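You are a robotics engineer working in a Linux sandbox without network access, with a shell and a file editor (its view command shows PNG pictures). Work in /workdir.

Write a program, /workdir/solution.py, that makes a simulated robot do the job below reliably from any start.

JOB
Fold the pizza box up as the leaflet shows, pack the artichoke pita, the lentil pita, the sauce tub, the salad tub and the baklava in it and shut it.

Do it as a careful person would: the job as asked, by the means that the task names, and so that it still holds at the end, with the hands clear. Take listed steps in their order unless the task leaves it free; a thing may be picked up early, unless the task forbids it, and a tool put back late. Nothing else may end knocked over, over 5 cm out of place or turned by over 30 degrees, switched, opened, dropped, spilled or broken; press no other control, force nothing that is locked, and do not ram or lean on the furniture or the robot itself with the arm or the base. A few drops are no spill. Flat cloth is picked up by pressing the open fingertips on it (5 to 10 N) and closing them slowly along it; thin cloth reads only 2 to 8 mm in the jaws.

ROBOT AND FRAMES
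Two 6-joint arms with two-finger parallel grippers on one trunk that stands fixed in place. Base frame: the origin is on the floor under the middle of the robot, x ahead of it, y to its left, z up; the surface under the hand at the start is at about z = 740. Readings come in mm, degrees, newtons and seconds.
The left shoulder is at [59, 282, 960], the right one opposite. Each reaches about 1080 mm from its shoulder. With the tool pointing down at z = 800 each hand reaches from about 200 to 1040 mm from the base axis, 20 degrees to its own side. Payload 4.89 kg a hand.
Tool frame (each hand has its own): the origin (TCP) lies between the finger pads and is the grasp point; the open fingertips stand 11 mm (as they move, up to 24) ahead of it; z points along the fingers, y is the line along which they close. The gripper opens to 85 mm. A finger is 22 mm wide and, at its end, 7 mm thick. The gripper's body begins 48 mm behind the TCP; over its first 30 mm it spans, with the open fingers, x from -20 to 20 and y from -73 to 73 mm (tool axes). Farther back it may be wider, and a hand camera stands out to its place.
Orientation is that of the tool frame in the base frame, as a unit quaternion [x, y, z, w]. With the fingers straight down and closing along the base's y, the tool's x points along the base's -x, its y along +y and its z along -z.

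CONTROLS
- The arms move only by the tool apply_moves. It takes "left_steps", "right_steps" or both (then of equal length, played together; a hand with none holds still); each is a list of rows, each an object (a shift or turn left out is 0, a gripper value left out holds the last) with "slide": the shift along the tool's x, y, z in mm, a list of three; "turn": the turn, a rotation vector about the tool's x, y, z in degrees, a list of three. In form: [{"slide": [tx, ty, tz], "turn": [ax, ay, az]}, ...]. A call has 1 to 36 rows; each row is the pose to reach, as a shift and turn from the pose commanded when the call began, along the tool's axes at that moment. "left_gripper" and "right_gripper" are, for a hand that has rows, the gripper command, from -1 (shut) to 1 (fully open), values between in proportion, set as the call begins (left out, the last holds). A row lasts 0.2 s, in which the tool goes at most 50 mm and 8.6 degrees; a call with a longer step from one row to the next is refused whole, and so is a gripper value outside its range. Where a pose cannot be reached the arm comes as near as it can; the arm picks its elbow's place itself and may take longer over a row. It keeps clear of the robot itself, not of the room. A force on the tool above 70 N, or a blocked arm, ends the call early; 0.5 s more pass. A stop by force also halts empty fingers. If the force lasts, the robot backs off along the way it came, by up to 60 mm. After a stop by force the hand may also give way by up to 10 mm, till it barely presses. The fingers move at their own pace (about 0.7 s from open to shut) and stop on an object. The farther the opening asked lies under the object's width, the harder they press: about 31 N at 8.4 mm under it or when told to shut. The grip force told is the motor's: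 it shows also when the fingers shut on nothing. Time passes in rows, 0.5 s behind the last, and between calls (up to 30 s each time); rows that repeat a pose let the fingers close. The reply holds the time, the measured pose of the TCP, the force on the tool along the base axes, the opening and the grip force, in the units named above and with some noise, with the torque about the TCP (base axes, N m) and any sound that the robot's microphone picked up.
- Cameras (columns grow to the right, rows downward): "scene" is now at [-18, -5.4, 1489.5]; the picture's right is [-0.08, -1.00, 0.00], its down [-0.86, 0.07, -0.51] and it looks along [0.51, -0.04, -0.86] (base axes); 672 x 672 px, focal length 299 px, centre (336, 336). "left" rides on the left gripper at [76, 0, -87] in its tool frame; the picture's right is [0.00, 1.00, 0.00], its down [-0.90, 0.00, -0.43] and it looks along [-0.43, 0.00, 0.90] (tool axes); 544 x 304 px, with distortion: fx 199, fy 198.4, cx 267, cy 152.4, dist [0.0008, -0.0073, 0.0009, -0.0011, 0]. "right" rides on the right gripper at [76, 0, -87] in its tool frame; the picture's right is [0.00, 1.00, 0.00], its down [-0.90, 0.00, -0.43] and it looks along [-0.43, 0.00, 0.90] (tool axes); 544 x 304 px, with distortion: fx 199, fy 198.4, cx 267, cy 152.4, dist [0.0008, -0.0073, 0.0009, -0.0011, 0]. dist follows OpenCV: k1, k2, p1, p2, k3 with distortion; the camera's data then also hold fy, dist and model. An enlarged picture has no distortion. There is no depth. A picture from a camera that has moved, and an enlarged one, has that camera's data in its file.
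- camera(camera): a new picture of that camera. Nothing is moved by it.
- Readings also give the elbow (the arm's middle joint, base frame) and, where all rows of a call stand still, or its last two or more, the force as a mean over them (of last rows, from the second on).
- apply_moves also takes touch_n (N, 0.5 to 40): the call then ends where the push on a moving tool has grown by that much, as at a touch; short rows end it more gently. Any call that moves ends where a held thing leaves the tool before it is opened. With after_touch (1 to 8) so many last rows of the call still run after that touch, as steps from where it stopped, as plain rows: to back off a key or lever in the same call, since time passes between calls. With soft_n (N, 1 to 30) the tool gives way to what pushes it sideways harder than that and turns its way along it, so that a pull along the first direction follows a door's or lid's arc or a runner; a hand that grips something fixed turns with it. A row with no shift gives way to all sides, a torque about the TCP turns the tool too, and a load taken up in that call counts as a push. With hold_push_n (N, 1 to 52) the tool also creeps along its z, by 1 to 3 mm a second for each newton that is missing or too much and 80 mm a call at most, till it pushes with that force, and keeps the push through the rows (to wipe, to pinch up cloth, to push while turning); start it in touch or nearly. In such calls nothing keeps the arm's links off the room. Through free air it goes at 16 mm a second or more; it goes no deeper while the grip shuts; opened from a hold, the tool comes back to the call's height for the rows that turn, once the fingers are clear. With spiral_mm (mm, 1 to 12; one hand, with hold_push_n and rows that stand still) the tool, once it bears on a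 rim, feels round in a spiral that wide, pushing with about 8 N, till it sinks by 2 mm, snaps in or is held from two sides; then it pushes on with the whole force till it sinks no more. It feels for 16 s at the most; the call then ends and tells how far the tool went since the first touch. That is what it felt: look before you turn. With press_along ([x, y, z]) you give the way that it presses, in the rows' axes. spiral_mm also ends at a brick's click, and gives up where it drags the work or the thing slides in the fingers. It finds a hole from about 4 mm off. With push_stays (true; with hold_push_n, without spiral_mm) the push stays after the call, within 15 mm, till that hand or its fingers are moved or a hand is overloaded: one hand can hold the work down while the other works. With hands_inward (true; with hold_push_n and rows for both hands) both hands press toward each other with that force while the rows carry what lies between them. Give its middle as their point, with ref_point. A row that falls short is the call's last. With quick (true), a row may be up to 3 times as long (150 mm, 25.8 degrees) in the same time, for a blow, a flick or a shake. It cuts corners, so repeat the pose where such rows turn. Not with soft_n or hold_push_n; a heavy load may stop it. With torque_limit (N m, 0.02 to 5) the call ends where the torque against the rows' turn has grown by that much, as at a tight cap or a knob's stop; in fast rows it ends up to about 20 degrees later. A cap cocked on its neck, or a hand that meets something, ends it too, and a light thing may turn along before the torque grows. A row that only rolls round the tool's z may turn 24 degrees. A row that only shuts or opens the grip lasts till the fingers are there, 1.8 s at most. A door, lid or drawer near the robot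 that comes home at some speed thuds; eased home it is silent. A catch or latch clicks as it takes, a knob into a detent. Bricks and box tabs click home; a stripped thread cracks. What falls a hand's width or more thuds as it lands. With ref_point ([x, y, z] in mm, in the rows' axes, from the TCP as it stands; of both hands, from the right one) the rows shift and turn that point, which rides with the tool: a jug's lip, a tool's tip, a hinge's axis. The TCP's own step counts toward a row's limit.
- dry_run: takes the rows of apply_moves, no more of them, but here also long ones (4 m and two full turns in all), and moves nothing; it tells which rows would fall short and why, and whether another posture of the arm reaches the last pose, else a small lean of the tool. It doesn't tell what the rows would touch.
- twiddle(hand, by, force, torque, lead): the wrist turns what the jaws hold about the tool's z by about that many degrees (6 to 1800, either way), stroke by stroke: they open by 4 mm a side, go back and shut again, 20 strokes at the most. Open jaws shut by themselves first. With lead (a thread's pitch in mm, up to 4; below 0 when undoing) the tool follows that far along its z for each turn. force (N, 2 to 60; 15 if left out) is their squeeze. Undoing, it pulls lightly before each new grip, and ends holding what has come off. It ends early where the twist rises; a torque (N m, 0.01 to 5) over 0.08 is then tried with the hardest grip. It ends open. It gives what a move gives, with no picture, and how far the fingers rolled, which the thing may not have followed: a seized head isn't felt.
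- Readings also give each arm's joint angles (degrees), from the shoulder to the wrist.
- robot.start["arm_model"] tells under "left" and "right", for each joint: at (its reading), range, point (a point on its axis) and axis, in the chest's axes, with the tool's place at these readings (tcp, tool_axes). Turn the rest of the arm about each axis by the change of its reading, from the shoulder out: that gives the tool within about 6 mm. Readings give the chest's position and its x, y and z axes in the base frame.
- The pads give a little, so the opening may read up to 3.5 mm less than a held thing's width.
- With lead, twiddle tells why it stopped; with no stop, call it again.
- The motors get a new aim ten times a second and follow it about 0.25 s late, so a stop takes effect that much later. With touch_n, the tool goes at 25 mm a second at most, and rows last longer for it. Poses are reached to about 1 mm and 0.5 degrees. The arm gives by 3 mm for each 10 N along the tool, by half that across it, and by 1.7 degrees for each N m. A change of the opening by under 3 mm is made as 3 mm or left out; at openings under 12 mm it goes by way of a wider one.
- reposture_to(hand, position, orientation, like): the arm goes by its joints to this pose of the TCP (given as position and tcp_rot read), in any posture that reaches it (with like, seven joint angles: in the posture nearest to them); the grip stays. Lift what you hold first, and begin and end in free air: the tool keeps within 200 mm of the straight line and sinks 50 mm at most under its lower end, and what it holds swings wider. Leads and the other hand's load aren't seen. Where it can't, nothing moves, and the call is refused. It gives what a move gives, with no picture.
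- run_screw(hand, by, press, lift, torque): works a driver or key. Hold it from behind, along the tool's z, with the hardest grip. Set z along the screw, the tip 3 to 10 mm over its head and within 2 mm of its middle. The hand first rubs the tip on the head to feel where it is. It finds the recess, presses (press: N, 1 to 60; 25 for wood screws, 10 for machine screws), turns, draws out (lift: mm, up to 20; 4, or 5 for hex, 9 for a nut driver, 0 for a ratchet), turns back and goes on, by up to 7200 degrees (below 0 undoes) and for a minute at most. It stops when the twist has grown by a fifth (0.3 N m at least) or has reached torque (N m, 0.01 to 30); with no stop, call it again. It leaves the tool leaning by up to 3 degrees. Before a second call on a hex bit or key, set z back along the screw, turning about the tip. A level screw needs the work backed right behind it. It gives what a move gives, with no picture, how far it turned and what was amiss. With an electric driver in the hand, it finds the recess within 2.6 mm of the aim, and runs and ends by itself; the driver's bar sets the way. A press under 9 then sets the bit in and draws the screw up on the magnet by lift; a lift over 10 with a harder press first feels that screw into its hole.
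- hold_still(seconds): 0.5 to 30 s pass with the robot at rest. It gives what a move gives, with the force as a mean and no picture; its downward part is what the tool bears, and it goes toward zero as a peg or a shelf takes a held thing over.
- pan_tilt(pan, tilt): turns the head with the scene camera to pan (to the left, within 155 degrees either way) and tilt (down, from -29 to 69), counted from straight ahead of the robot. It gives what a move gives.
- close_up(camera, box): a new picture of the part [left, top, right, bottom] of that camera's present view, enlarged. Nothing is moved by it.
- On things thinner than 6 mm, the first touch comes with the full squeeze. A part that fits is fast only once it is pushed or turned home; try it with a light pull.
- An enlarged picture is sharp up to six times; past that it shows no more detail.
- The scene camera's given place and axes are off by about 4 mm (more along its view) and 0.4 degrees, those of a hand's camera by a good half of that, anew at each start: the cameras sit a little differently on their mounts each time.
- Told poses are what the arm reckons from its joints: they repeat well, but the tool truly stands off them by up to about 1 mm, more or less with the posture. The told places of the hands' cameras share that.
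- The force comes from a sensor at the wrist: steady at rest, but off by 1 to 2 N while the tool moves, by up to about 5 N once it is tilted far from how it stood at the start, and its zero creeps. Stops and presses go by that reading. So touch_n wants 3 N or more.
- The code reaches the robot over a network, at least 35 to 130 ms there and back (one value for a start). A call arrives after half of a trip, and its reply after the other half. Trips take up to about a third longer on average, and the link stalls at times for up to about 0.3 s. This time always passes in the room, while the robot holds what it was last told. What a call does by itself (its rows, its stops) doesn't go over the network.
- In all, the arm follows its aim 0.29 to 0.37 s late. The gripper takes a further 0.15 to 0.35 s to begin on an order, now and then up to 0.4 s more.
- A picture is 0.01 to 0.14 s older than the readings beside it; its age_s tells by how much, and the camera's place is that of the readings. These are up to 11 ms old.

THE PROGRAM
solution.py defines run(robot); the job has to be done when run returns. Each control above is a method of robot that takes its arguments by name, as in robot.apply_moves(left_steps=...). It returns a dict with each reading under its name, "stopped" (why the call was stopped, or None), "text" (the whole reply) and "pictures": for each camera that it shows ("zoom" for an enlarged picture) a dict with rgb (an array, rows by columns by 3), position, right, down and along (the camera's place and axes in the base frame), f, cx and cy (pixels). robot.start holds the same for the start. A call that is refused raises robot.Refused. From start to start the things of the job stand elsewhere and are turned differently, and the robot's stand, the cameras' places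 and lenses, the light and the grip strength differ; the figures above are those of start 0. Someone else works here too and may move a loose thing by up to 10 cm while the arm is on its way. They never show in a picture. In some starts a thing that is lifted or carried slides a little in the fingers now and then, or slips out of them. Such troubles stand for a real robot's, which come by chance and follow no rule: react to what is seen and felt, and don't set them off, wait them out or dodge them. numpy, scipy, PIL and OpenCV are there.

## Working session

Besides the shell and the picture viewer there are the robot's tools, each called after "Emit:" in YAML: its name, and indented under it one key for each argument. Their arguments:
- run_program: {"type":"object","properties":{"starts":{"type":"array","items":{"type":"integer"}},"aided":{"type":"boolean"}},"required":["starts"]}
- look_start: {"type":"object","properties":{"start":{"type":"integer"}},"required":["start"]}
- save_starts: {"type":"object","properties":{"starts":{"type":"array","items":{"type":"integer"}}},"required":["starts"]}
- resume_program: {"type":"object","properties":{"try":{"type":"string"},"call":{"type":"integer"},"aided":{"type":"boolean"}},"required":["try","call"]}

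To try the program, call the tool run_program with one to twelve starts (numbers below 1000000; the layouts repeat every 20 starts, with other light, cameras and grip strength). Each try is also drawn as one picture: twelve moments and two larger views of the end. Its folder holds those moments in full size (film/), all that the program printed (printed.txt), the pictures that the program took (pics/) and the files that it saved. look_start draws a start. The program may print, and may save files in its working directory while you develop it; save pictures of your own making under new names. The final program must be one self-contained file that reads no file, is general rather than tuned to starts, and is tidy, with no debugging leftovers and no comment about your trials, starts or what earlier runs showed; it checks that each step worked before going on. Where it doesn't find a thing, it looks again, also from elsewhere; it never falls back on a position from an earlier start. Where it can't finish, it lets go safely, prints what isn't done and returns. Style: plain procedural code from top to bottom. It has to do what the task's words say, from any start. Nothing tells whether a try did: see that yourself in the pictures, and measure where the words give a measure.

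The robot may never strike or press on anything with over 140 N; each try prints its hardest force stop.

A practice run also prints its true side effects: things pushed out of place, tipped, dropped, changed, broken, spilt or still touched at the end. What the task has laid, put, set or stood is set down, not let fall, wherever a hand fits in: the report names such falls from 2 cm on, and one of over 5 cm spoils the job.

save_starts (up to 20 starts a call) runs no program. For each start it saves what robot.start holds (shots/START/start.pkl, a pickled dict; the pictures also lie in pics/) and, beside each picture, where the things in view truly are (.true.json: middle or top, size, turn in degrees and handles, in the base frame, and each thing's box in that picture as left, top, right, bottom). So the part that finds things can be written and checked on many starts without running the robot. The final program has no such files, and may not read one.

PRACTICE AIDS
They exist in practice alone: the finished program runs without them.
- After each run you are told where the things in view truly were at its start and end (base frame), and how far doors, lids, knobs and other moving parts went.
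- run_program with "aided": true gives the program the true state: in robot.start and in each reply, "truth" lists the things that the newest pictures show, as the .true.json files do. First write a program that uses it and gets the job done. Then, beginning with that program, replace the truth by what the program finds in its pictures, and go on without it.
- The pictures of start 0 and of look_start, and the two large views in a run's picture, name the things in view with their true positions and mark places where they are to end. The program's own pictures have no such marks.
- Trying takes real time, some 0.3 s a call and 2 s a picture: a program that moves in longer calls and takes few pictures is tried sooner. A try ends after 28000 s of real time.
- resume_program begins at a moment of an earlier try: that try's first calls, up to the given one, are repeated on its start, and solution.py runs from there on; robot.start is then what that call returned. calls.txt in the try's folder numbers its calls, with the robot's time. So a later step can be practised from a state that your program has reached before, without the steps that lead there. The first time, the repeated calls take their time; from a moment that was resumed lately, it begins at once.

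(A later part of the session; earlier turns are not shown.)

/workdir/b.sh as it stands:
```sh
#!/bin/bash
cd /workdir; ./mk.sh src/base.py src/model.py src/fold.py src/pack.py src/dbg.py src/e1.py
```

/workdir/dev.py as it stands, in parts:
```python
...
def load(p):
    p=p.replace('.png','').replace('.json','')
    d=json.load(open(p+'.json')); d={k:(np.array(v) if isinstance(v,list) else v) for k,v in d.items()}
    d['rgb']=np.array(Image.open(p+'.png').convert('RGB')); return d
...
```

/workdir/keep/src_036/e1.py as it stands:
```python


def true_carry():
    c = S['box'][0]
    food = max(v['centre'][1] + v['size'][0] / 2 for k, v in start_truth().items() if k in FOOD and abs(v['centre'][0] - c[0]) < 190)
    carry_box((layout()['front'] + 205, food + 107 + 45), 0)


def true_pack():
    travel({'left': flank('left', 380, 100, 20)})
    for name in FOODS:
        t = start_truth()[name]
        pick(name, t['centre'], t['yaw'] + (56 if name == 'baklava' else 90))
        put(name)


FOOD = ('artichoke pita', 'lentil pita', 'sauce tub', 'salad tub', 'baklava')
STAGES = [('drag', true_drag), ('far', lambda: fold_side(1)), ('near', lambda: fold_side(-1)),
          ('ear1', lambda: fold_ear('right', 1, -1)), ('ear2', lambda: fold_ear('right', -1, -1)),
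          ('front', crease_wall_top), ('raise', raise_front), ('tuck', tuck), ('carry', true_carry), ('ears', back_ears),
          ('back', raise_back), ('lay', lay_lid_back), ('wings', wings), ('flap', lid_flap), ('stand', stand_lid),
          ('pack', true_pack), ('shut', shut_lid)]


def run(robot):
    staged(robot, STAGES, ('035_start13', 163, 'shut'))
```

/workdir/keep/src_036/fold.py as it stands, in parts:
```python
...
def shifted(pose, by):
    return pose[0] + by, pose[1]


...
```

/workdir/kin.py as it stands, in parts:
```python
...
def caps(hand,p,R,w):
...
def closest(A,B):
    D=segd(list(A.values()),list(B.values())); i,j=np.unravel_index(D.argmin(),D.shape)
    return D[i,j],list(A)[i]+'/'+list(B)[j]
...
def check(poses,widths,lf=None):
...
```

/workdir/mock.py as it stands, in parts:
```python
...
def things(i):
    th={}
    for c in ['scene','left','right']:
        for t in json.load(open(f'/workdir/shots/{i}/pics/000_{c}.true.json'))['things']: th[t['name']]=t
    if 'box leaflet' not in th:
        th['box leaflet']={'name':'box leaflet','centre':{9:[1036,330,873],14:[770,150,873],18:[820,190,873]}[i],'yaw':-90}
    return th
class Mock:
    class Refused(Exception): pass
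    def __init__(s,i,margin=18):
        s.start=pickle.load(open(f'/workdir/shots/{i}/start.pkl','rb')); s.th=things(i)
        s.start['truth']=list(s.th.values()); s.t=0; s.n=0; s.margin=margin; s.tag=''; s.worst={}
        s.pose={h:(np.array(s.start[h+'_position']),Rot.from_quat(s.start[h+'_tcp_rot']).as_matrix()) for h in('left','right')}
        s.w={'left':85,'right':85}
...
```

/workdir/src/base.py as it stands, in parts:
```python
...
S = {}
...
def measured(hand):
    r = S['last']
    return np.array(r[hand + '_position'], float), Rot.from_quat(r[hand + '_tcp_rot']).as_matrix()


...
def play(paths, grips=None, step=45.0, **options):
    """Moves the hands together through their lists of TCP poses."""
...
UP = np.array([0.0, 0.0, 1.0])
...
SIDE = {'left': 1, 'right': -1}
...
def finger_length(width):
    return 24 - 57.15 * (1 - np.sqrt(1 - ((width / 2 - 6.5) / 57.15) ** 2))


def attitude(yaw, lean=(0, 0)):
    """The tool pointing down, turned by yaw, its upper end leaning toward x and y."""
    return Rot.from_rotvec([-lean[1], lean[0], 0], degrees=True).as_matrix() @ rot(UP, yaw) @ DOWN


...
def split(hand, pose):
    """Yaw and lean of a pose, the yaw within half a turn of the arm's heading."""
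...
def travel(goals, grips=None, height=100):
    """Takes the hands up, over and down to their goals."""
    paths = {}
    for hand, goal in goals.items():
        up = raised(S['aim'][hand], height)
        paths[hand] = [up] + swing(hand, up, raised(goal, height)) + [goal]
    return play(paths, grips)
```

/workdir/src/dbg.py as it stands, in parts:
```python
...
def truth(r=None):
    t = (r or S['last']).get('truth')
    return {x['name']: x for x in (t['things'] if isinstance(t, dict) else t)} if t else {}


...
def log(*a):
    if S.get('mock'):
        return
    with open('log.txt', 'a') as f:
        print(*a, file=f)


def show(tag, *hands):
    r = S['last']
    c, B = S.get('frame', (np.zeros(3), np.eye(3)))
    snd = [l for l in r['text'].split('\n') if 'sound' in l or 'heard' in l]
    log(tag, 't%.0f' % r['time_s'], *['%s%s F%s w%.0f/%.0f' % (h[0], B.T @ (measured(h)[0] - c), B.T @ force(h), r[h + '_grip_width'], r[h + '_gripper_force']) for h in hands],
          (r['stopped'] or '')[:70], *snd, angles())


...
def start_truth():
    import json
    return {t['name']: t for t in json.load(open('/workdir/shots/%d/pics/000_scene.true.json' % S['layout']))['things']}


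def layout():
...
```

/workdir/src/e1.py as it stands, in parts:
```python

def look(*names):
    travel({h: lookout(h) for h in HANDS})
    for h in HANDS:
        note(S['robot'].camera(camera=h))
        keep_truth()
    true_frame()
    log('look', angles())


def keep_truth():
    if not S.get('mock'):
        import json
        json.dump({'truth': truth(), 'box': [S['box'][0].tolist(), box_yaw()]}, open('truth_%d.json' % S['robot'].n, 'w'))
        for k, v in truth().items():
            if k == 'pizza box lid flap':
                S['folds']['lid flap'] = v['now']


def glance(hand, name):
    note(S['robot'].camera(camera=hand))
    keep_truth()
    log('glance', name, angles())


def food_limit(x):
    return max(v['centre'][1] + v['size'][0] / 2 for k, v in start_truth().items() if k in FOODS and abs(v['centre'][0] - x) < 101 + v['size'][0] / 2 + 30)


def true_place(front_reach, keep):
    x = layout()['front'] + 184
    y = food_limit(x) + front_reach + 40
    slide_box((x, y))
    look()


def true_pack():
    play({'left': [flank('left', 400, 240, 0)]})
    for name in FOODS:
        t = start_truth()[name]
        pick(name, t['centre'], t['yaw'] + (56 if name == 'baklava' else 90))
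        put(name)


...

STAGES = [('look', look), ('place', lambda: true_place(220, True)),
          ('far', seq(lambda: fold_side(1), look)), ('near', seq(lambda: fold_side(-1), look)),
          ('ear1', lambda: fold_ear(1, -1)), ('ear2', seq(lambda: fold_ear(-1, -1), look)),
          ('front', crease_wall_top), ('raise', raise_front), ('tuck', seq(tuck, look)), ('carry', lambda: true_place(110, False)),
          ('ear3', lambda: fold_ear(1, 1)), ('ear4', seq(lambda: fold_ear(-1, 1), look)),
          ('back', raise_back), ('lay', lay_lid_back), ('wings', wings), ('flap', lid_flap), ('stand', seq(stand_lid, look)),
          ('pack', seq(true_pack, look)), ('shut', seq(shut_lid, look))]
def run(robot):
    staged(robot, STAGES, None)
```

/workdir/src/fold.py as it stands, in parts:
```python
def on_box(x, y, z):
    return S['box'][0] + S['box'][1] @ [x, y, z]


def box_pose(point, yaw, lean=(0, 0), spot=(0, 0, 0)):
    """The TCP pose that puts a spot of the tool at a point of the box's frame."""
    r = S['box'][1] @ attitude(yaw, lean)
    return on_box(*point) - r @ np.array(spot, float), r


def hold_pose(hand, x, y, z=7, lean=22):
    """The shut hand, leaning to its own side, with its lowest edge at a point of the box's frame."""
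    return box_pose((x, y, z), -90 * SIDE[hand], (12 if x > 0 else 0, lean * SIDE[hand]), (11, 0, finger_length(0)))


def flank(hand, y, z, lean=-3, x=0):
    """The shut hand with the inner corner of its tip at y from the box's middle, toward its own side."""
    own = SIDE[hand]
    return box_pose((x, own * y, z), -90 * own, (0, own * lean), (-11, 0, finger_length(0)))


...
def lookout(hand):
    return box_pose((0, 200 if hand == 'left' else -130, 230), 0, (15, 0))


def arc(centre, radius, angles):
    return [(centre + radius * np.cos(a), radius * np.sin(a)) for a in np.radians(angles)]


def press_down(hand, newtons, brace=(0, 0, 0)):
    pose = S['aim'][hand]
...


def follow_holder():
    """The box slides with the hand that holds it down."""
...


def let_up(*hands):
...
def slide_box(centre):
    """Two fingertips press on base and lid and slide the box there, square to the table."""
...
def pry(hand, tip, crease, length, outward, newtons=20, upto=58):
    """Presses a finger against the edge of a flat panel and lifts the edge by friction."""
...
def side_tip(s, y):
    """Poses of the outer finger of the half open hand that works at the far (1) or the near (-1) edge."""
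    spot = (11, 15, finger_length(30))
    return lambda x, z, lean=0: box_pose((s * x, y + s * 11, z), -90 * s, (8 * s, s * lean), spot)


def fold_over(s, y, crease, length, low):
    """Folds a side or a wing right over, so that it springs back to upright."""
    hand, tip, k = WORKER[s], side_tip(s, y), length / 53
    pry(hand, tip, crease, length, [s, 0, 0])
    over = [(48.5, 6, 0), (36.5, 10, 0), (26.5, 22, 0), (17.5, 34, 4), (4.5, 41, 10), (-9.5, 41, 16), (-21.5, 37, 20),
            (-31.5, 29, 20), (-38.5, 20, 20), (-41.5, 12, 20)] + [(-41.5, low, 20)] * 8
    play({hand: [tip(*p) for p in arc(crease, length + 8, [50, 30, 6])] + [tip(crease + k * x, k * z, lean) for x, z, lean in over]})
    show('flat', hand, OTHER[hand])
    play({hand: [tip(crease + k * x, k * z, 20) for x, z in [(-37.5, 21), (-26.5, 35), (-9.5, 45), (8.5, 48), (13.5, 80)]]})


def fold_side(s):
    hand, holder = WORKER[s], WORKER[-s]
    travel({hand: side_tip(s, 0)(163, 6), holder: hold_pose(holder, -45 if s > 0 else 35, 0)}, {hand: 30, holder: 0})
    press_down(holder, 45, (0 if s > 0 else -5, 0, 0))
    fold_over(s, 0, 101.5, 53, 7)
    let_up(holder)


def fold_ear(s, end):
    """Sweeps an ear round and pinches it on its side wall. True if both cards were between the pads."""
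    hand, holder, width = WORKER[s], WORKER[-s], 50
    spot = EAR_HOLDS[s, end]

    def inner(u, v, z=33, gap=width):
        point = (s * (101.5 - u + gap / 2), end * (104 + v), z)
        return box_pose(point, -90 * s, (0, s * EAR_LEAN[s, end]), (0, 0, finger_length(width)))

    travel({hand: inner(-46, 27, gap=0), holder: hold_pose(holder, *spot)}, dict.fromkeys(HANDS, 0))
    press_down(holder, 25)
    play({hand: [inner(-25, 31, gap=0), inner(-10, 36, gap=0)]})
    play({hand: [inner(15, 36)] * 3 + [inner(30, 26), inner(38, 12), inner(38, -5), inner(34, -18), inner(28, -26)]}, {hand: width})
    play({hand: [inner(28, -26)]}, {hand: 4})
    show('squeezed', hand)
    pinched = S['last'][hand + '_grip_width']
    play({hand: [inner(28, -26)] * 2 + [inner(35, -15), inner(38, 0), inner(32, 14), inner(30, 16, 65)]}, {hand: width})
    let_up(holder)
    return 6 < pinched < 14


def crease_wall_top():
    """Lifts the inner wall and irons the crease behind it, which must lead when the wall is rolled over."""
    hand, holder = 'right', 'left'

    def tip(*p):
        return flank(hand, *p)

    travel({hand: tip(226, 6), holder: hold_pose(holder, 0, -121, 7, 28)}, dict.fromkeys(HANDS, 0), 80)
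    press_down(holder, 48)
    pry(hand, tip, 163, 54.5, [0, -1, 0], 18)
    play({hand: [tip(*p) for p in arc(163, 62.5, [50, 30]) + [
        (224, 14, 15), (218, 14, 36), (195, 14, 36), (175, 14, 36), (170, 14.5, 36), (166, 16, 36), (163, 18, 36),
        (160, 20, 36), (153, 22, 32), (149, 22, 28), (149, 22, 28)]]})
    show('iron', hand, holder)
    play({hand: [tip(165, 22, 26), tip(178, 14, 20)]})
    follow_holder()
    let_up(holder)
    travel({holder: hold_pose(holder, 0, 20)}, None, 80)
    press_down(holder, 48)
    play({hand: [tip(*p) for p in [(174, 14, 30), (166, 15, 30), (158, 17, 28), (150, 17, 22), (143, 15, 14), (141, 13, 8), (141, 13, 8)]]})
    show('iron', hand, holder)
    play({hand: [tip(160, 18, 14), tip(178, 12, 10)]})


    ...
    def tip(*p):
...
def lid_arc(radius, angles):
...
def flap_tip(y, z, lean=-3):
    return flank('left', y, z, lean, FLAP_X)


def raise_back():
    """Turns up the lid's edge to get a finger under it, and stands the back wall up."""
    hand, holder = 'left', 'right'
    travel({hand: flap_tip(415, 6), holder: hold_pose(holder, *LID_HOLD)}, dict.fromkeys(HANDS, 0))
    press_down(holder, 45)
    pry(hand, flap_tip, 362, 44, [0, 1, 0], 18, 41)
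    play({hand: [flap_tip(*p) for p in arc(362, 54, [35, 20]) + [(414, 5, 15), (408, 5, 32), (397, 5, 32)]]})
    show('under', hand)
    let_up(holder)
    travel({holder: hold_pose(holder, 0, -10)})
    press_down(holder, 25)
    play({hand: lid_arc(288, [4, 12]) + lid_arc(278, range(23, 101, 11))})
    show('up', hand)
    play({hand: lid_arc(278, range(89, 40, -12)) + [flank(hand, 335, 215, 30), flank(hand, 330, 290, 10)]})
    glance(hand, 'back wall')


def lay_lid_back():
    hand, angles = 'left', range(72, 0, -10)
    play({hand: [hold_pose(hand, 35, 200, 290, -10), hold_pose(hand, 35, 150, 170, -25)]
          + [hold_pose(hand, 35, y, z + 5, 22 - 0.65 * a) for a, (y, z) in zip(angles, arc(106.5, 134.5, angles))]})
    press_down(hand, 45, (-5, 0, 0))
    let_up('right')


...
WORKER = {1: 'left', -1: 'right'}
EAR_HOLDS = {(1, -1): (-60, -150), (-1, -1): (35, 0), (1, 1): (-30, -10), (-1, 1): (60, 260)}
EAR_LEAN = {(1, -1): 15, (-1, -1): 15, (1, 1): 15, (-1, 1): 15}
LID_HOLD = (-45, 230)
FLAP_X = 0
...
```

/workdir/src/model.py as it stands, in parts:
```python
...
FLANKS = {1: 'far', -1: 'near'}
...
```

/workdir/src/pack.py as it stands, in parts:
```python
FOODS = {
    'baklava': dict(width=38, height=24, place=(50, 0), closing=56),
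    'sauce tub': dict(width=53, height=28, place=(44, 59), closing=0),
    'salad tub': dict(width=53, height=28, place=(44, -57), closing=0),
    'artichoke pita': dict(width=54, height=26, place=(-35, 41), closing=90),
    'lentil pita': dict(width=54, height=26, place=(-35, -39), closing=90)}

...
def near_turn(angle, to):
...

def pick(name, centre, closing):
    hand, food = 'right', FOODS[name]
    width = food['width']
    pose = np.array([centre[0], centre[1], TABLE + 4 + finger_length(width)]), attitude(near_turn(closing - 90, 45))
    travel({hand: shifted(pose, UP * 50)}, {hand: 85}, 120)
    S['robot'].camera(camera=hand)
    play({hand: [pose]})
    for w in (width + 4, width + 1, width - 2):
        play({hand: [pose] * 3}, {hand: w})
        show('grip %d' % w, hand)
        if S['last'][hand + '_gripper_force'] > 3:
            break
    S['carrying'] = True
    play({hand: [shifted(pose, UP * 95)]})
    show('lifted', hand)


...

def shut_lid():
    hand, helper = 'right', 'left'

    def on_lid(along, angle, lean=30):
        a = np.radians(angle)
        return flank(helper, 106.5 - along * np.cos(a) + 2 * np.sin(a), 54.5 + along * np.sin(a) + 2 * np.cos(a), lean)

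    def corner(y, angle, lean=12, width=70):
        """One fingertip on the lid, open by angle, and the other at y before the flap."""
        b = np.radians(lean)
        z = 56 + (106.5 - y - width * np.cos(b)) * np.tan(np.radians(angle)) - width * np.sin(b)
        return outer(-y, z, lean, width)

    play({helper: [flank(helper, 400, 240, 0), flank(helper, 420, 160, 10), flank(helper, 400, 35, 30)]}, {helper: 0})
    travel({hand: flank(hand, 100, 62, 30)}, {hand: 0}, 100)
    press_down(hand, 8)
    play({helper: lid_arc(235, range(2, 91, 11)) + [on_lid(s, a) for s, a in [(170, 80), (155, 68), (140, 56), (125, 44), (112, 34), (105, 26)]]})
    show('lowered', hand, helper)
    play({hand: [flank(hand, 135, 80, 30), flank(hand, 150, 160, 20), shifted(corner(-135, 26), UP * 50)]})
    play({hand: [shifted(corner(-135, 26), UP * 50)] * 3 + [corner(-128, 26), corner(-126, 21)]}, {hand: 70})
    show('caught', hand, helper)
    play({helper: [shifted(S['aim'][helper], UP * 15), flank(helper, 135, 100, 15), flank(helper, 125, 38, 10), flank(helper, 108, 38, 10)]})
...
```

```bash
cd /workdir; cat > chk.py <<'E'
import sys, mock, importlib, collections
from multiprocessing import Pool
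sol=importlib.import_module('solution')
def one(i):
    m=mock.Mock(i); sol.run(m); return i,m.t,m.worst
if __name__=='__main__':
    T=collections.defaultdict(list)
    res=Pool(2).map(one,list(map(int,sys.argv[1:] or range(20))))
    for i,t,w in res:
        for k,(d,what,n) in w.items():
            if k[1]=='arms' and d>5 and all(x.startswith(('pad','link','fol')) for x in what.split('/')): continue
            T[k].append((d,i,what,n))
    print('t',round(res[0][1]))
    for k,v in T.items():
        v.sort(); print(*k,'|',' '.join('%d:%.0f'%(i,d) for d,i,_,_ in v[:9]),'|',v[0][2],'#%d'%v[0][3])
E
python3 chk.py
```

```text
t 431
far left leaflet | 14:-4 16:3 12:6 19:7 2:7 3:9 15:10 0:10 6:11 | link1 #8
wings arms | 7:-82 17:-52 10:-49 4:-41 1:-31 2:-29 12:-27 5:-27 8:-23 | upper/w2 #106
wings left leaflet | 14:8 2:11 16:15 19:17 | link1 #118
wings right ik | 3:-1 9:-1 | reach 819 #106
near arms | 7:-14 17:2 | upper/w2 #17
ear4 arms | 7:-10 | sh/link1 #82
look right ik | 9:-1 | reach 836 #1
place right ik | 9:-1 | reach 870 #2
far right ik | 9:-1 | reach 837 #6
near right ik | 9:-1 | reach 837 #17
ear1 right ik | 9:-1 | reach 837 #28
ear2 right ik | 9:-1 | reach 819 #42
front right ik | 9:-1 | reach 837 #43
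tuck right ik | 9:-1 | reach 817 #70
carry right ik | 9:-1 | reach 837 #71
back right ik | 9:-1 | reach 823 #90
flap right ik | 9:-1 | reach 819 #125
stand right ik | 9:-1 | reach 819 #134
pack right ik | 9:-1 | reach 836 #158
```

```bash
cd /workdir; python3 - <<'E'
s=open('/workdir/src/fold.py').read()
s=s.replace("""    return box_pose((0, 200 if hand == 'left' else -130, 230), 0, (15, 0))""",
"""    return box_pose((0, 200, 230), 0, (15, 0)) if hand == 'left' else box_pose((-70, -130, 230), 0, (0, -12))""")
s=s.replace("""    return lambda x, z, lean=0: box_pose((s * x, y + s * 11, z), -90 * s, (8 * s, s * lean), spot)""",
"""    return lambda x, z: box_pose((s * x, y + s * 11, z), -90 * s, (8 * s, 24 * s), spot)""")
s=s.replace("""    over = [(48.5, 6, 0), (36.5, 10, 0), (26.5, 22, 0), (17.5, 34, 4), (4.5, 41, 10), (-9.5, 41, 16), (-21.5, 37, 20),
            (-31.5, 29, 20), (-38.5, 20, 20), (-41.5, 12, 20)] + [(-41.5, low, 20)] * 8""",
"""    over = [(48.5, 5), (36.5, 8), (26.5, 20), (17.5, 32), (4.5, 40), (-9.5, 41), (-21.5, 37),
            (-31.5, 29), (-38.5, 20), (-41.5, 12)] + [(-41.5, low)] * 8""")
s=s.replace("[tip(crease + k * x, k * z, lean) for x, z, lean in over]","[tip(crease + k * x, k * z) for x, z in over]").replace("k * z, 20) for x, z in [(-37.5","k * z) for x, z in [(-37.5")
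open('/workdir/src/fold.py','w').write(s)
E
sed -i "s/layout()\['front'\] + 184/layout()['front'] + (178 if keep else 190)/" src/e1.py; ./b.sh; python3 chk.py
python3 - <<'E'
import sys; sys.path.insert(0,'/workdir')
import numpy as np, kin, solution as s
s.S['box']=np.array([505,10,740.]),np.eye(3)
L=s.hold_pose('left',50,0,3)
for p in [(-97.5,77.2,53.2),(-90.1,96.6,53.6),(-88,110,53)]:
    R=(s.on_box(*p),s.attitude(90))
    C={h:kin.caps(h,*P,w)[1] for h,P,w in(('left',L,0),('right',R,50))}
    print(kin.closest(C['left'],C['right']))
E
```

```text
t 423
far left leaflet | 14:1 16:7 2:9 19:11 12:11 3:14 6:15 15:15 8:15 | link1 #8
wings left leaflet | 14:1 2:2 16:8 19:9 8:10 12:13 7:15 9:16 11:17 | link1 #118
wings arms | 7:-39 17:-14 10:-1 4:11 | upper/body #106
near arms | 7:11 | sh/link1 #17
ear4 arms | 7:-5 | sh/link1 #82
back right ik | 9:-1 | reach 827 #90
wings right ik | 9:-1 | reach 825 #114
flap right ik | 9:-1 | reach 823 #125
stand right ik | 9:-1 | reach 823 #134
pack right ik | 9:-1 | reach 841 #158
ear3 left leaflet | 14:15 | link1 #75
(np.float64(18.658141103768017), 'w2/body')
(np.float64(4.148275640777399), 'w2/body')
(np.float64(-1.260746575655034), 'w2/body')
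```

```bash
cd /workdir; cat > opt.py <<'E'
import sys, json, itertools, numpy as np, kin, mock, solution as s
E_=json.load(open('edges.json'))
def outline(name,t):
    a=np.radians(t['yaw']); R=np.array([[np.cos(a),-np.sin(a)],[np.sin(a),np.cos(a)]])
    th=np.linspace(0,2*np.pi,24); P=np.c_[t['size'][0]/2*np.cos(th),t['size'][1]/2*np.sin(th)]
    return P@R.T+t['centre'][:2]
def places(i):
    th=mock.things(i); f=E_[str(i)]['front']; lf=th['box leaflet']; foot=lf['centre'][0]-96.5-8
    if i in(14,18): foot=f+385
    P=np.vstack([outline(k,th[k]) for k in s.FOODS])
    X1=(f+170+foot-204)/2; X2=np.clip(520,f+165,foot-200)
    lim=lambda X:P[abs(P[:,0]-X)<120,1].max()
    return (X1,lim(X1)+260),(X2,lim(X2)+153),lf
PL={i:places(i) for i in range(20)}
def worst(phase,fn,dx=0):
    out=(1e9,)
    for i,p in PL.items():
        X=p[phase][0]; X+=min(dx,max(0,500-X))
        s.S['box']=np.array([X,p[phase][1],740.]),np.eye(3)
        for poses,w in fn():
            for k,(d,what) in kin.check(poses,w,p[2] if i not in(14,18) else None).items():
                if 'table' in k: continue
                if 'leaflet' in k or 'self' in k or 'fore' in k: d+=20
                if 'ik' in k: d=-50
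                if d<out[0]: out=(round(d),i,k,what)
    return out
def hold(hand,x,y,lx,ly): return s.box_pose((x,y,3),-90*s.SIDE[hand],(lx,ly*s.SIDE[hand]),(11,0,23.8))
def ear(sg,end,lean,spot):
    def f():
        hand,holder=s.WORKER[sg],s.WORKER[-sg]
        inner=lambda u,v,z=33,gap=50:s.box_pose((sg*(101.5-u+gap/2),end*(104+v),z),-90*sg,(0,sg*lean),(0,0,21))
        return [({hand:p,holder:hold(holder,*spot)},{hand:w,holder:0}) for p,w in[(inner(-46,27,75,0),0),(inner(-46,27,33,0),0),(inner(30,26),50),(inner(38,-5),50),(inner(28,-26),50),(inner(30,16,65),50)]]
    return f
if __name__=='__main__':
    for i,p in PL.items(): print(i,np.round(p[:2]).tolist(),E_[str(i)]['left']-p[1][1]-406)
    for sg,end,spots in [(1,-1,[(-60,-150,0,22),(-60,-150,-10,25),(-60,-190,-10,28),(-60,-60,-15,25)]),
                         (-1,-1,[(35,0,12,22),(50,50,12,22),(50,80,12,15)]),
                         (1,1,[(-30,-10,0,22),(-45,-40,-10,25),(-45,0,-10,25)]),
                         (-1,1,[(60,260,12,22),(60,200,20,10),(70,180,20,0),(60,200,12,22),(70,135,20,10),(60,50,25,15),(70,230,22,5)])]:
        for spot in spots:
            for lean in (15,25):
                print(sg,end,spot,lean,worst(int(end>0),ear(sg,end,lean,spot)))
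E
python3 opt.py
```

```text
0 [[420.0, 200.0], [424.0, 93.0]] 159.44443134349683
1 [[425.0, 237.0], [434.0, 130.0]] 115.76831951106203
2 [[422.0, 233.0], [428.0, 124.0]] 108.42340574636182
3 [[522.0, 343.0], [520.0, 236.0]] 101.05031608528304
4 [[375.0, 207.0], [384.0, 102.0]] 90.18598223492864
5 [[429.0, 232.0], [442.0, 125.0]] 95.34770784450006
6 [[424.0, 192.0], [432.0, 85.0]] 109.47004185435821
7 [[376.0, 281.0], [386.0, 169.0]] 121.91113861880854
8 [[425.0, 217.0], [434.0, 110.0]] 130.23768452613194
9 [[724.0, 179.0], [715.0, 72.0]] 157.19589258316068
10 [[430.0, 290.0], [444.0, 183.0]] 116.61888022853577
11 [[474.0, 217.0], [482.0, 106.0]] 121.164379356435
12 [[371.0, 152.0], [376.0, 45.0]] 142.54057540775057
13 [[478.0, 67.0], [490.0, -40.0]] 182.57367956425242
14 [[476.0, 166.0], [485.0, 59.0]] 128.51498258898414
15 [[523.0, 245.0], [520.0, 138.0]] 99.89607337669736
16 [[469.0, 292.0], [472.0, 178.0]] 108.25860959171348
17 [[428.0, 314.0], [440.0, 207.0]] 75.65502259815042
18 [[476.0, 256.0], [485.0, 149.0]] 89.92294039266744
19 [[421.0, 209.0], [426.0, 102.0]] 139.50781256345135
1 -1 (-60, -150, 0, 22) 15 (57, 0, 'arms', 'link-1/link-1')
1 -1 (-60, -150, 0, 22) 25 (59, 16, 'left leaflet', 'link1')
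1 -1 (-60, -150, -10, 25) 15 (61, 16, 'left leaflet', 'link1')
1 -1 (-60, -150, -10, 25) 25 (59, 16, 'left leaflet', 'link1')
1 -1 (-60, -190, -10, 28) 15 (61, 16, 'left leaflet', 'link1')
1 -1 (-60, -190, -10, 28) 25 (59, 16, 'left leaflet', 'link1')
1 -1 (-60, -60, -15, 25) 15 (49, 0, 'arms', 'link-1/link-1')
1 -1 (-60, -60, -15, 25) 25 (53, 19, 'arms', 'link-1/link-1')
-1 -1 (35, 0, 12, 22) 15 (94, 13, 'left fore', 'body/fore')
-1 -1 (35, 0, 12, 22) 25 (94, 13, 'left fore', 'body/fore')
-1 -1 (50, 50, 12, 22) 15 (94, 13, 'left fore', 'body/fore')
-1 -1 (50, 50, 12, 22) 25 (94, 13, 'left fore', 'body/fore')
-1 -1 (50, 80, 12, 15) 15 (96, 13, 'left fore', 'body/fore')
-1 -1 (50, 80, 12, 15) 25 (94, 13, 'right fore', 'body/fore')
1 1 (-30, -10, 0, 22) 15 (55, 2, 'left leaflet', 'link1')
1 1 (-30, -10, 0, 22) 25 (53, 8, 'left leaflet', 'link1')
1 1 (-45, -40, -10, 25) 15 (55, 2, 'left leaflet', 'link1')
1 1 (-45, -40, -10, 25) 25 (53, 8, 'left leaflet', 'link1')
1 1 (-45, 0, -10, 25) 15 (55, 2, 'left leaflet', 'link1')
1 1 (-45, 0, -10, 25) 25 (53, 8, 'left leaflet', 'link1')
-1 1 (60, 260, 12, 22) 15 (0, 7, 'arms', 'sh/link1')
-1 1 (60, 260, 12, 22) 25 (9, 7, 'arms', 'sh/link1')
-1 1 (60, 200, 20, 10) 15 (24, 7, 'arms', 'upper/body')
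-1 1 (60, 200, 20, 10) 25 (32, 7, 'arms', 'sh/link1')
-1 1 (70, 180, 20, 0) 15 (27, 7, 'arms', 'upper/body')
-1 1 (70, 180, 20, 0) 25 (49, 7, 'arms', 'sh/link1')
-1 1 (60, 200, 12, 22) 15 (11, 7, 'arms', 'sh/link1')
-1 1 (60, 200, 12, 22) 25 (17, 7, 'arms', 'sh/link1')
-1 1 (70, 135, 20, 10) 15 (27, 7, 'arms', 'upper/body')
-1 1 (70, 135, 20, 10) 25 (49, 7, 'arms', 'sh/link1')
-1 1 (60, 50, 25, 15) 15 (27, 7, 'arms', 'upper/body')
-1 1 (60, 50, 25, 15) 25 (59, 7, 'arms', 'upper/w2')
-1 1 (70, 230, 22, 5) 15 (21, 7, 'arms', 'upper/w2')
-1 1 (70, 230, 22, 5) 25 (31, 7, 'arms', 'sh/link1')
```

```bash
cd /workdir; cat > opt2.py <<'E'
from opt import *
def wing(sg,y,spot,crease=97,L=45):
    def f():
        hand,holder=s.WORKER[sg],s.WORKER[-sg]; tip=s.side_tip(sg,y)
        return [({hand:tip(x,z),holder:hold(holder,*spot)},{hand:30,holder:0}) for x,z in[(crease+L+8,70),(crease+L+8,0),(crease+L*.7,L*.9),(crease-.8*L,7),(crease+12,70)]]
    return f
for dx in (0,50,75):
  for spot in [(35,240,12,22),(45,230,12,5),(45,230,5,10),(45,230,20,0),(45,230,0,22)]:
    print('near wing',dx,spot,worst(1,wing(-1,222,spot),dx))
for spot in [(-45,230,0,22),(-45,225,-10,25),(-50,225,-8,30)]:
    print('far wing',spot,worst(1,wing(1,225,spot)))
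    for x in(0,-30):
      for dx in (0,75):
        print(' flap',x,dx,worst(1,lambda:[({'left':s.flank('left',y,z,l,x),'right':hold('right',*spot)},{'left':0,'right':0}) for y,z,l in[(415,70,-3),(400,0,-3),(385,36,-3),(408,5,32),(350,29,15)]],dx))
for spot in [(35,0,12,22),(45,0,12,10),(45,0,18,15)]:
    print('near side',spot,worst(0,wing(-1,0,spot,101.5,53)))
for spot in [(-45,0,0,22),(-45,0,-8,25)]:
    print('far side',spot,worst(0,wing(1,0,spot,101.5,53)))
E
python3 opt2.py
```

```text
near wing 0 (35, 240, 12, 22) (-25, 7, 'arms', 'upper/w2')
near wing 0 (45, 230, 12, 5) (-12, 7, 'arms', 'upper/body')
near wing 0 (45, 230, 5, 10) (-15, 7, 'arms', 'upper/body')
near wing 0 (45, 230, 20, 0) (-13, 7, 'arms', 'upper/body')
near wing 0 (45, 230, 0, 22) (-27, 7, 'arms', 'sh/w2')
near wing 50 (35, 240, 12, 22) (14, 7, 'arms', 'upper/body')
near wing 50 (45, 230, 12, 5) (24, 19, 'arms', 'link-1/link-1')
near wing 50 (45, 230, 5, 10) (21, 0, 'arms', 'link-1/link-1')
near wing 50 (45, 230, 20, 0) (23, 7, 'arms', 'upper/body')
near wing 50 (45, 230, 0, 22) (17, 7, 'arms', 'upper/body')
near wing 75 (35, 240, 12, 22) (33, 7, 'arms', 'upper/body')
near wing 75 (45, 230, 12, 5) (24, 19, 'arms', 'link-1/link-1')
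near wing 75 (45, 230, 5, 10) (21, 0, 'arms', 'link-1/link-1')
near wing 75 (45, 230, 20, 0) (28, 19, 'arms', 'link-1/link-1')
near wing 75 (45, 230, 0, 22) (28, 19, 'arms', 'link-1/link-1')
far wing (-45, 230, 0, 22) (18, 19, 'arms', 'link-1/link-1')
 flap 0 0 (47, 7, 'arms', 'sh/w2')
 flap 0 75 (92, 3, 'arms', 'w2/body')
 flap -30 0 (47, 7, 'arms', 'sh/w2')
 flap -30 75 (93, 9, 'left fore', 'body/fore')
far wing (-45, 225, -10, 25) (33, 0, 'arms', 'link-1/link-1')
 flap 0 0 (17, 7, 'arms', 'sh/body')
 flap 0 75 (78, 7, 'arms', 'sh/w2')
 flap -30 0 (16, 7, 'arms', 'sh/body')
 flap -30 75 (78, 7, 'arms', 'sh/w2')
far wing (-50, 225, -8, 30) (35, 2, 'left leaflet', 'link1')
 flap 0 0 (28, 7, 'arms', 'sh/body')
 flap 0 75 (93, 7, 'arms', 'sh/w2')
 flap -30 0 (28, 7, 'arms', 'sh/body')
 flap -30 75 (92, 7, 'arms', 'sh/w2')
near side (35, 0, 12, 22) (24, 0, 'arms', 'link-1/link-1')
near side (45, 0, 12, 10) (22, 0, 'arms', 'link-1/link-1')
near side (45, 0, 18, 15) (33, 0, 'arms', 'link-1/link-1')
far side (-45, 0, 0, 22) (20, 0, 'arms', 'link-1/link-1')
far side (-45, 0, -8, 25) (30, 0, 'arms', 'link-1/link-1')
```

```bash
cd /workdir; python3 - <<'E'
s=open('/workdir/src/fold.py').read()
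def rep(a,b,n=1):
    global s
    assert s.count(a)>=1,a
    s=s.replace(a,b)
rep('''def hold_pose(hand, x, y, z=7, lean=22):
    """The shut hand, leaning to its own side, with its lowest edge at a point of the box's frame."""
    return box_pose((x, y, z), -90 * SIDE[hand], (12 if x > 0 else 0, lean * SIDE[hand]), (11, 0, finger_length(0)))
''','''def hold_pose(hand, x, y, z=9, lean=25):
    """The shut hand, leaning away from the other one, with its lowest edge at a point of the box's frame."""
    return box_pose((x, y, z), -90 * SIDE[hand], (np.clip(x / 3.5, -8, 20), lean * SIDE[hand]), (11, 0, finger_length(0)))
''')
rep("hold_pose(holder, -45 if s > 0 else 35, 0)","hold_pose(holder, -45 * s, 0, lean=25 if s > 0 else 16)")
rep("    spot = EAR_HOLDS[s, end]\n","    spot = {(1, -1): (-60, -130), (-1, -1): (45, 0), (1, 1): (-45, 0), (-1, 1): (70, 185, 9, 4)}[s, end]\n")
rep("s * EAR_LEAN[s, end]","s * 22")
rep("hold_pose(holder, 0, -121, 7, 28)","hold_pose(holder, 0, -121, lean=28)")
rep("flank('left', y, z, lean, FLAP_X)","flank('left', y, z, lean, -20)")
rep("hold_pose(holder, *LID_HOLD)}, dict","hold_pose(holder, -45, 228)}, dict")
a=s.index("def lay_lid_back"); s=s[:a]+'''def hand_over(hand, *spot):
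    """This hand takes over holding the box down."""
    follow_holder()
    travel({hand: hold_pose(hand, *spot)}, {hand: 0}, 120)
    press_down(hand, 45, (-5, 0, 0) if hand == 'left' else (0, 0, 0))


def lay_lid_back():
    hand, angles = 'left', range(72, 0, -10)
    play({hand: [hold_pose(hand, 45, 200, 290, -10), hold_pose(hand, 45, 150, 170, -25)]
          + [hold_pose(hand, 45, y, z + 5, 22 - 0.65 * a) for a, (y, z) in zip(angles, arc(106.5, 134.5, angles))]})
    press_down(hand, 15)
    let_up('right')
    hand_over('right', -45, 228)
    let_up(hand)


def fold_wing(s):
    travel({WORKER[s]: side_tip(s, 223)(150, 6)}, {WORKER[s]: 30}, 90)
    fold_over(s, 223, 97, 45, 5.5)
    glance(WORKER[s], FLANKS[s] + ' wing')


def make_room():
    """Slides a box that stands close to the robot away from it, for the hand at the near wing."""
    by = min(470 - S['box'][0][0], 75)
    if by > 15:
        pose = measured('right')
        S['aim']['right'] = pose
        play({'right': [pose] * 2 + [shifted(pose, np.array([by * t, 0, 0])) for t in (0.2, 0.4, 0.6, 0.8, 1, 1)]},
             hold_push_n=14, press_along=(pose[1].T @ -UP).tolist())
        follow_holder()
        show('shoved', 'right')
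        press_down('right', 45)


def lid_flap():
    """Folds the flap only a little past square: its spring is what keeps the lid shut."""
    hand = 'left'
    travel({hand: flap_tip(416, 6)}, {hand: 0}, 90)
    if S['folds'].get('lid flap', 0) < 14:
        pry(hand, flap_tip, 362, 44, [0, 1, 0], 18)
        play({hand: [flap_tip(*p) for p in arc(362, 52, [50, 30])]})
    play({hand: [flap_tip(*p) for p in [(414, 5, 15), (408, 5, 30), (398, 6, 30), (388, 15, 30), (376, 26, 26), (362, 31, 20), (350, 29, 15), (350, 29, 15)]]})
    show('flap', hand)
    play({hand: [flap_tip(375, 29, 20), flap_tip(405, 20, 30), flap_tip(425, 70, 10)]})
    glance(hand, 'lid flap')


def behind_lid():
    """The left hand's way from above the open lid to its edge."""
    return [flank('left', 400, 240, 0), flank('left', 420, 140, 10), flank('left', 405, 30, 30), flank('left', 380, 6, 34)]


def stand_lid():
    hand, holder = 'left', 'right'
    follow_holder()
    travel({holder: hold_pose(holder, 0, -10)}, {holder: 0}, 120)
    press_down(holder, 25)
    play({hand: [hold_pose(hand, 45, y, z + 3, 16) for y, z in arc(106.5, 123.5, [3, 10, 20, 30, 45, 60])]})
    S['aim'][hand] = measured(hand)
    glance(hand, 'back wall')
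    play({hand: [hold_pose(hand, 0, 300, 220, 0)] + behind_lid() + lid_arc(235, range(2, 104, 11))})
    show('up', hand)
    play({hand: lid_arc(235, range(89, 10, -12)) + behind_lid()[2::-1]})
    let_up(holder)


WORKER = {1: 'left', -1: 'right'}
'''
open('/workdir/src/fold.py','w').write(s)
s=open('/workdir/src/pack.py').read()
rep("[flank(helper, 400, 240, 0), flank(helper, 420, 160, 10), flank(helper, 400, 35, 30)]","behind_lid()")
open('/workdir/src/pack.py','w').write(s)
s=open('/workdir/src/e1.py').read()
a=s.index("def food_limit"); b=s.index("def true_pack")
s=s[:a]+'''def true_place(phase):
    layout()
    import json
    slide_box(json.load(open('/workdir/places.json'))[str(S['layout'])][phase])
    look()


def true_near_wing():
    hand_over('left', 45, 230, 9, 16)
    let_up('right')
    fold_wing(-1)


'''+s[b:]
rep("true_place(220, True)","true_place(0)"); rep("true_place(110, False)","true_place(1)")
rep("('wings', wings), ('flap', lid_flap),","('wing1', lambda: fold_wing(1)), ('room', make_room), ('flap', lid_flap), ('wing2', true_near_wing),")
rep("def look(*names):\n","def look(*names):\n    layout()\n")
open('/workdir/src/e1.py','w').write(s)
E
./b.sh; python3 -c "
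import opt,json
json.dump({i:[list(map(float,p[0])),list(map(float,p[1]))] for i,p in opt.PL.items()},open('places.json','w'))"; sed -i 's/margin=18/margin=25/' mock.py; python3 chk.py
```

```text
t 439
far left leaflet | 14:3 16:15 2:16 19:17 12:17 6:18 15:19 8:19 3:19 | link1 #8
wing1 left leaflet | 14:6 2:15 8:17 7:20 19:22 6:22 10:24 11:24 16:24 | link1 #110
pack right leaflet | 4:11 13:24 | link-1 #165
back arms | 7:22 | sh/body #97
ear3 left leaflet | 14:18 | link1 #75
```

```bash
cd /workdir; python3 - <<'E'
s=open('/workdir/src/e1.py').read()
def rep(a,b,n=1):
    global s
    assert s.count(a)>=1,a
    s=s.replace(a,b)
a=s.index("def true_pack"); b=s.index("def seq")
s=s[:a]+'''def known(name):
    t = S.setdefault('known', {}).get(name) or start_truth()[name]
    return np.array(t['centre']), t['yaw'] + (56 if name == 'baklava' else 90)


def true_pack():
    for name in FOODS:
        for _ in range(3):
            hover(name, *known(name))
            before = known(name)
            glance('right', name)
            if np.linalg.norm(known(name)[0] - before[0]) > 4:
                log('MOVED', name, before, known(name))
                continue
            if pick(name) and put(name):
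                break
            travel({'right': lookout('right')})
            glance('right', name)
        glance('right', name)


'''+s[b:]
rep("        for k, v in truth().items():\n","        for k, v in truth().items():\n            if k in FOODS:\n                S.setdefault('known', {})[k] = v\n")
rep("    log('glance', name, angles())","    log('glance', name, angles() if name not in FOODS else truth().get(name))")
open('/workdir/src/e1.py','w').write(s)
s=open('/workdir/src/pack.py').read()
a=s.index("def pick"); b=s.index("def shut_lid")
s=s[:a]+'''def hover(name, centre, closing):
    z = centre[2] - FOODS[name]['height'] / 2 + 64 + finger_length(FOODS[name]['width'])
    travel({'right': (np.array([centre[0], centre[1], z]), attitude(near_turn(closing - 90, 45)))}, {'right': 85}, 100)


def pick(name):
    hand, width = 'right', FOODS[name]['width']
    pose = shifted(S['aim'][hand], -UP * 60)
    play({hand: [pose]})
    play({hand: [pose] * 3}, {hand: width + 5})
    play({hand: [pose] * 3}, {hand: width - 3.5})
    show('grip', hand)
    log(S['last']['right_grip_width'], S['last']['right_gripper_force'])
    S['carrying'] = True
    play({hand: [shifted(pose, UP * 68)]})
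    show('lifted', hand)
    S['carrying'] = not S['last']['stopped'] and S['last']['right_gripper_force'] > 1
    return S['carrying']


def put(name):
    hand, food = 'right', FOODS[name]
    width = food['width']
    pose = box_pose((*food['place'], 7 + finger_length(width)), near_turn(food['closing'] - 90, 45))
    travel({hand: shifted(pose, UP * 8)}, None, 92)
    show('over', hand)
    S['carrying'] = False
    if S['last']['stopped'] or S['last']['right_gripper_force'] < 1:
        return False
    play({hand: [shifted(pose, -UP * 2)]}, touch_n=3)
    play({hand: [S['aim'][hand]] * 3 + [shifted(S['aim'][hand], UP * 90)]}, {hand: width + 8})
    return True


'''+s[b:]
rep("place=(44, 59)","place=(42, 59)"); rep("place=(44, -57)","place=(42, -57)"); rep("place=(-35, 41)","place=(-37, 41)"); rep("place=(-35, -39)","place=(-37, -39)")
open('/workdir/src/pack.py','w').write(s)
E
./b.sh; python3 chk.py 4 9
```

```text
t 517
far left leaflet | 9:20 4:23 | link1 #8
```

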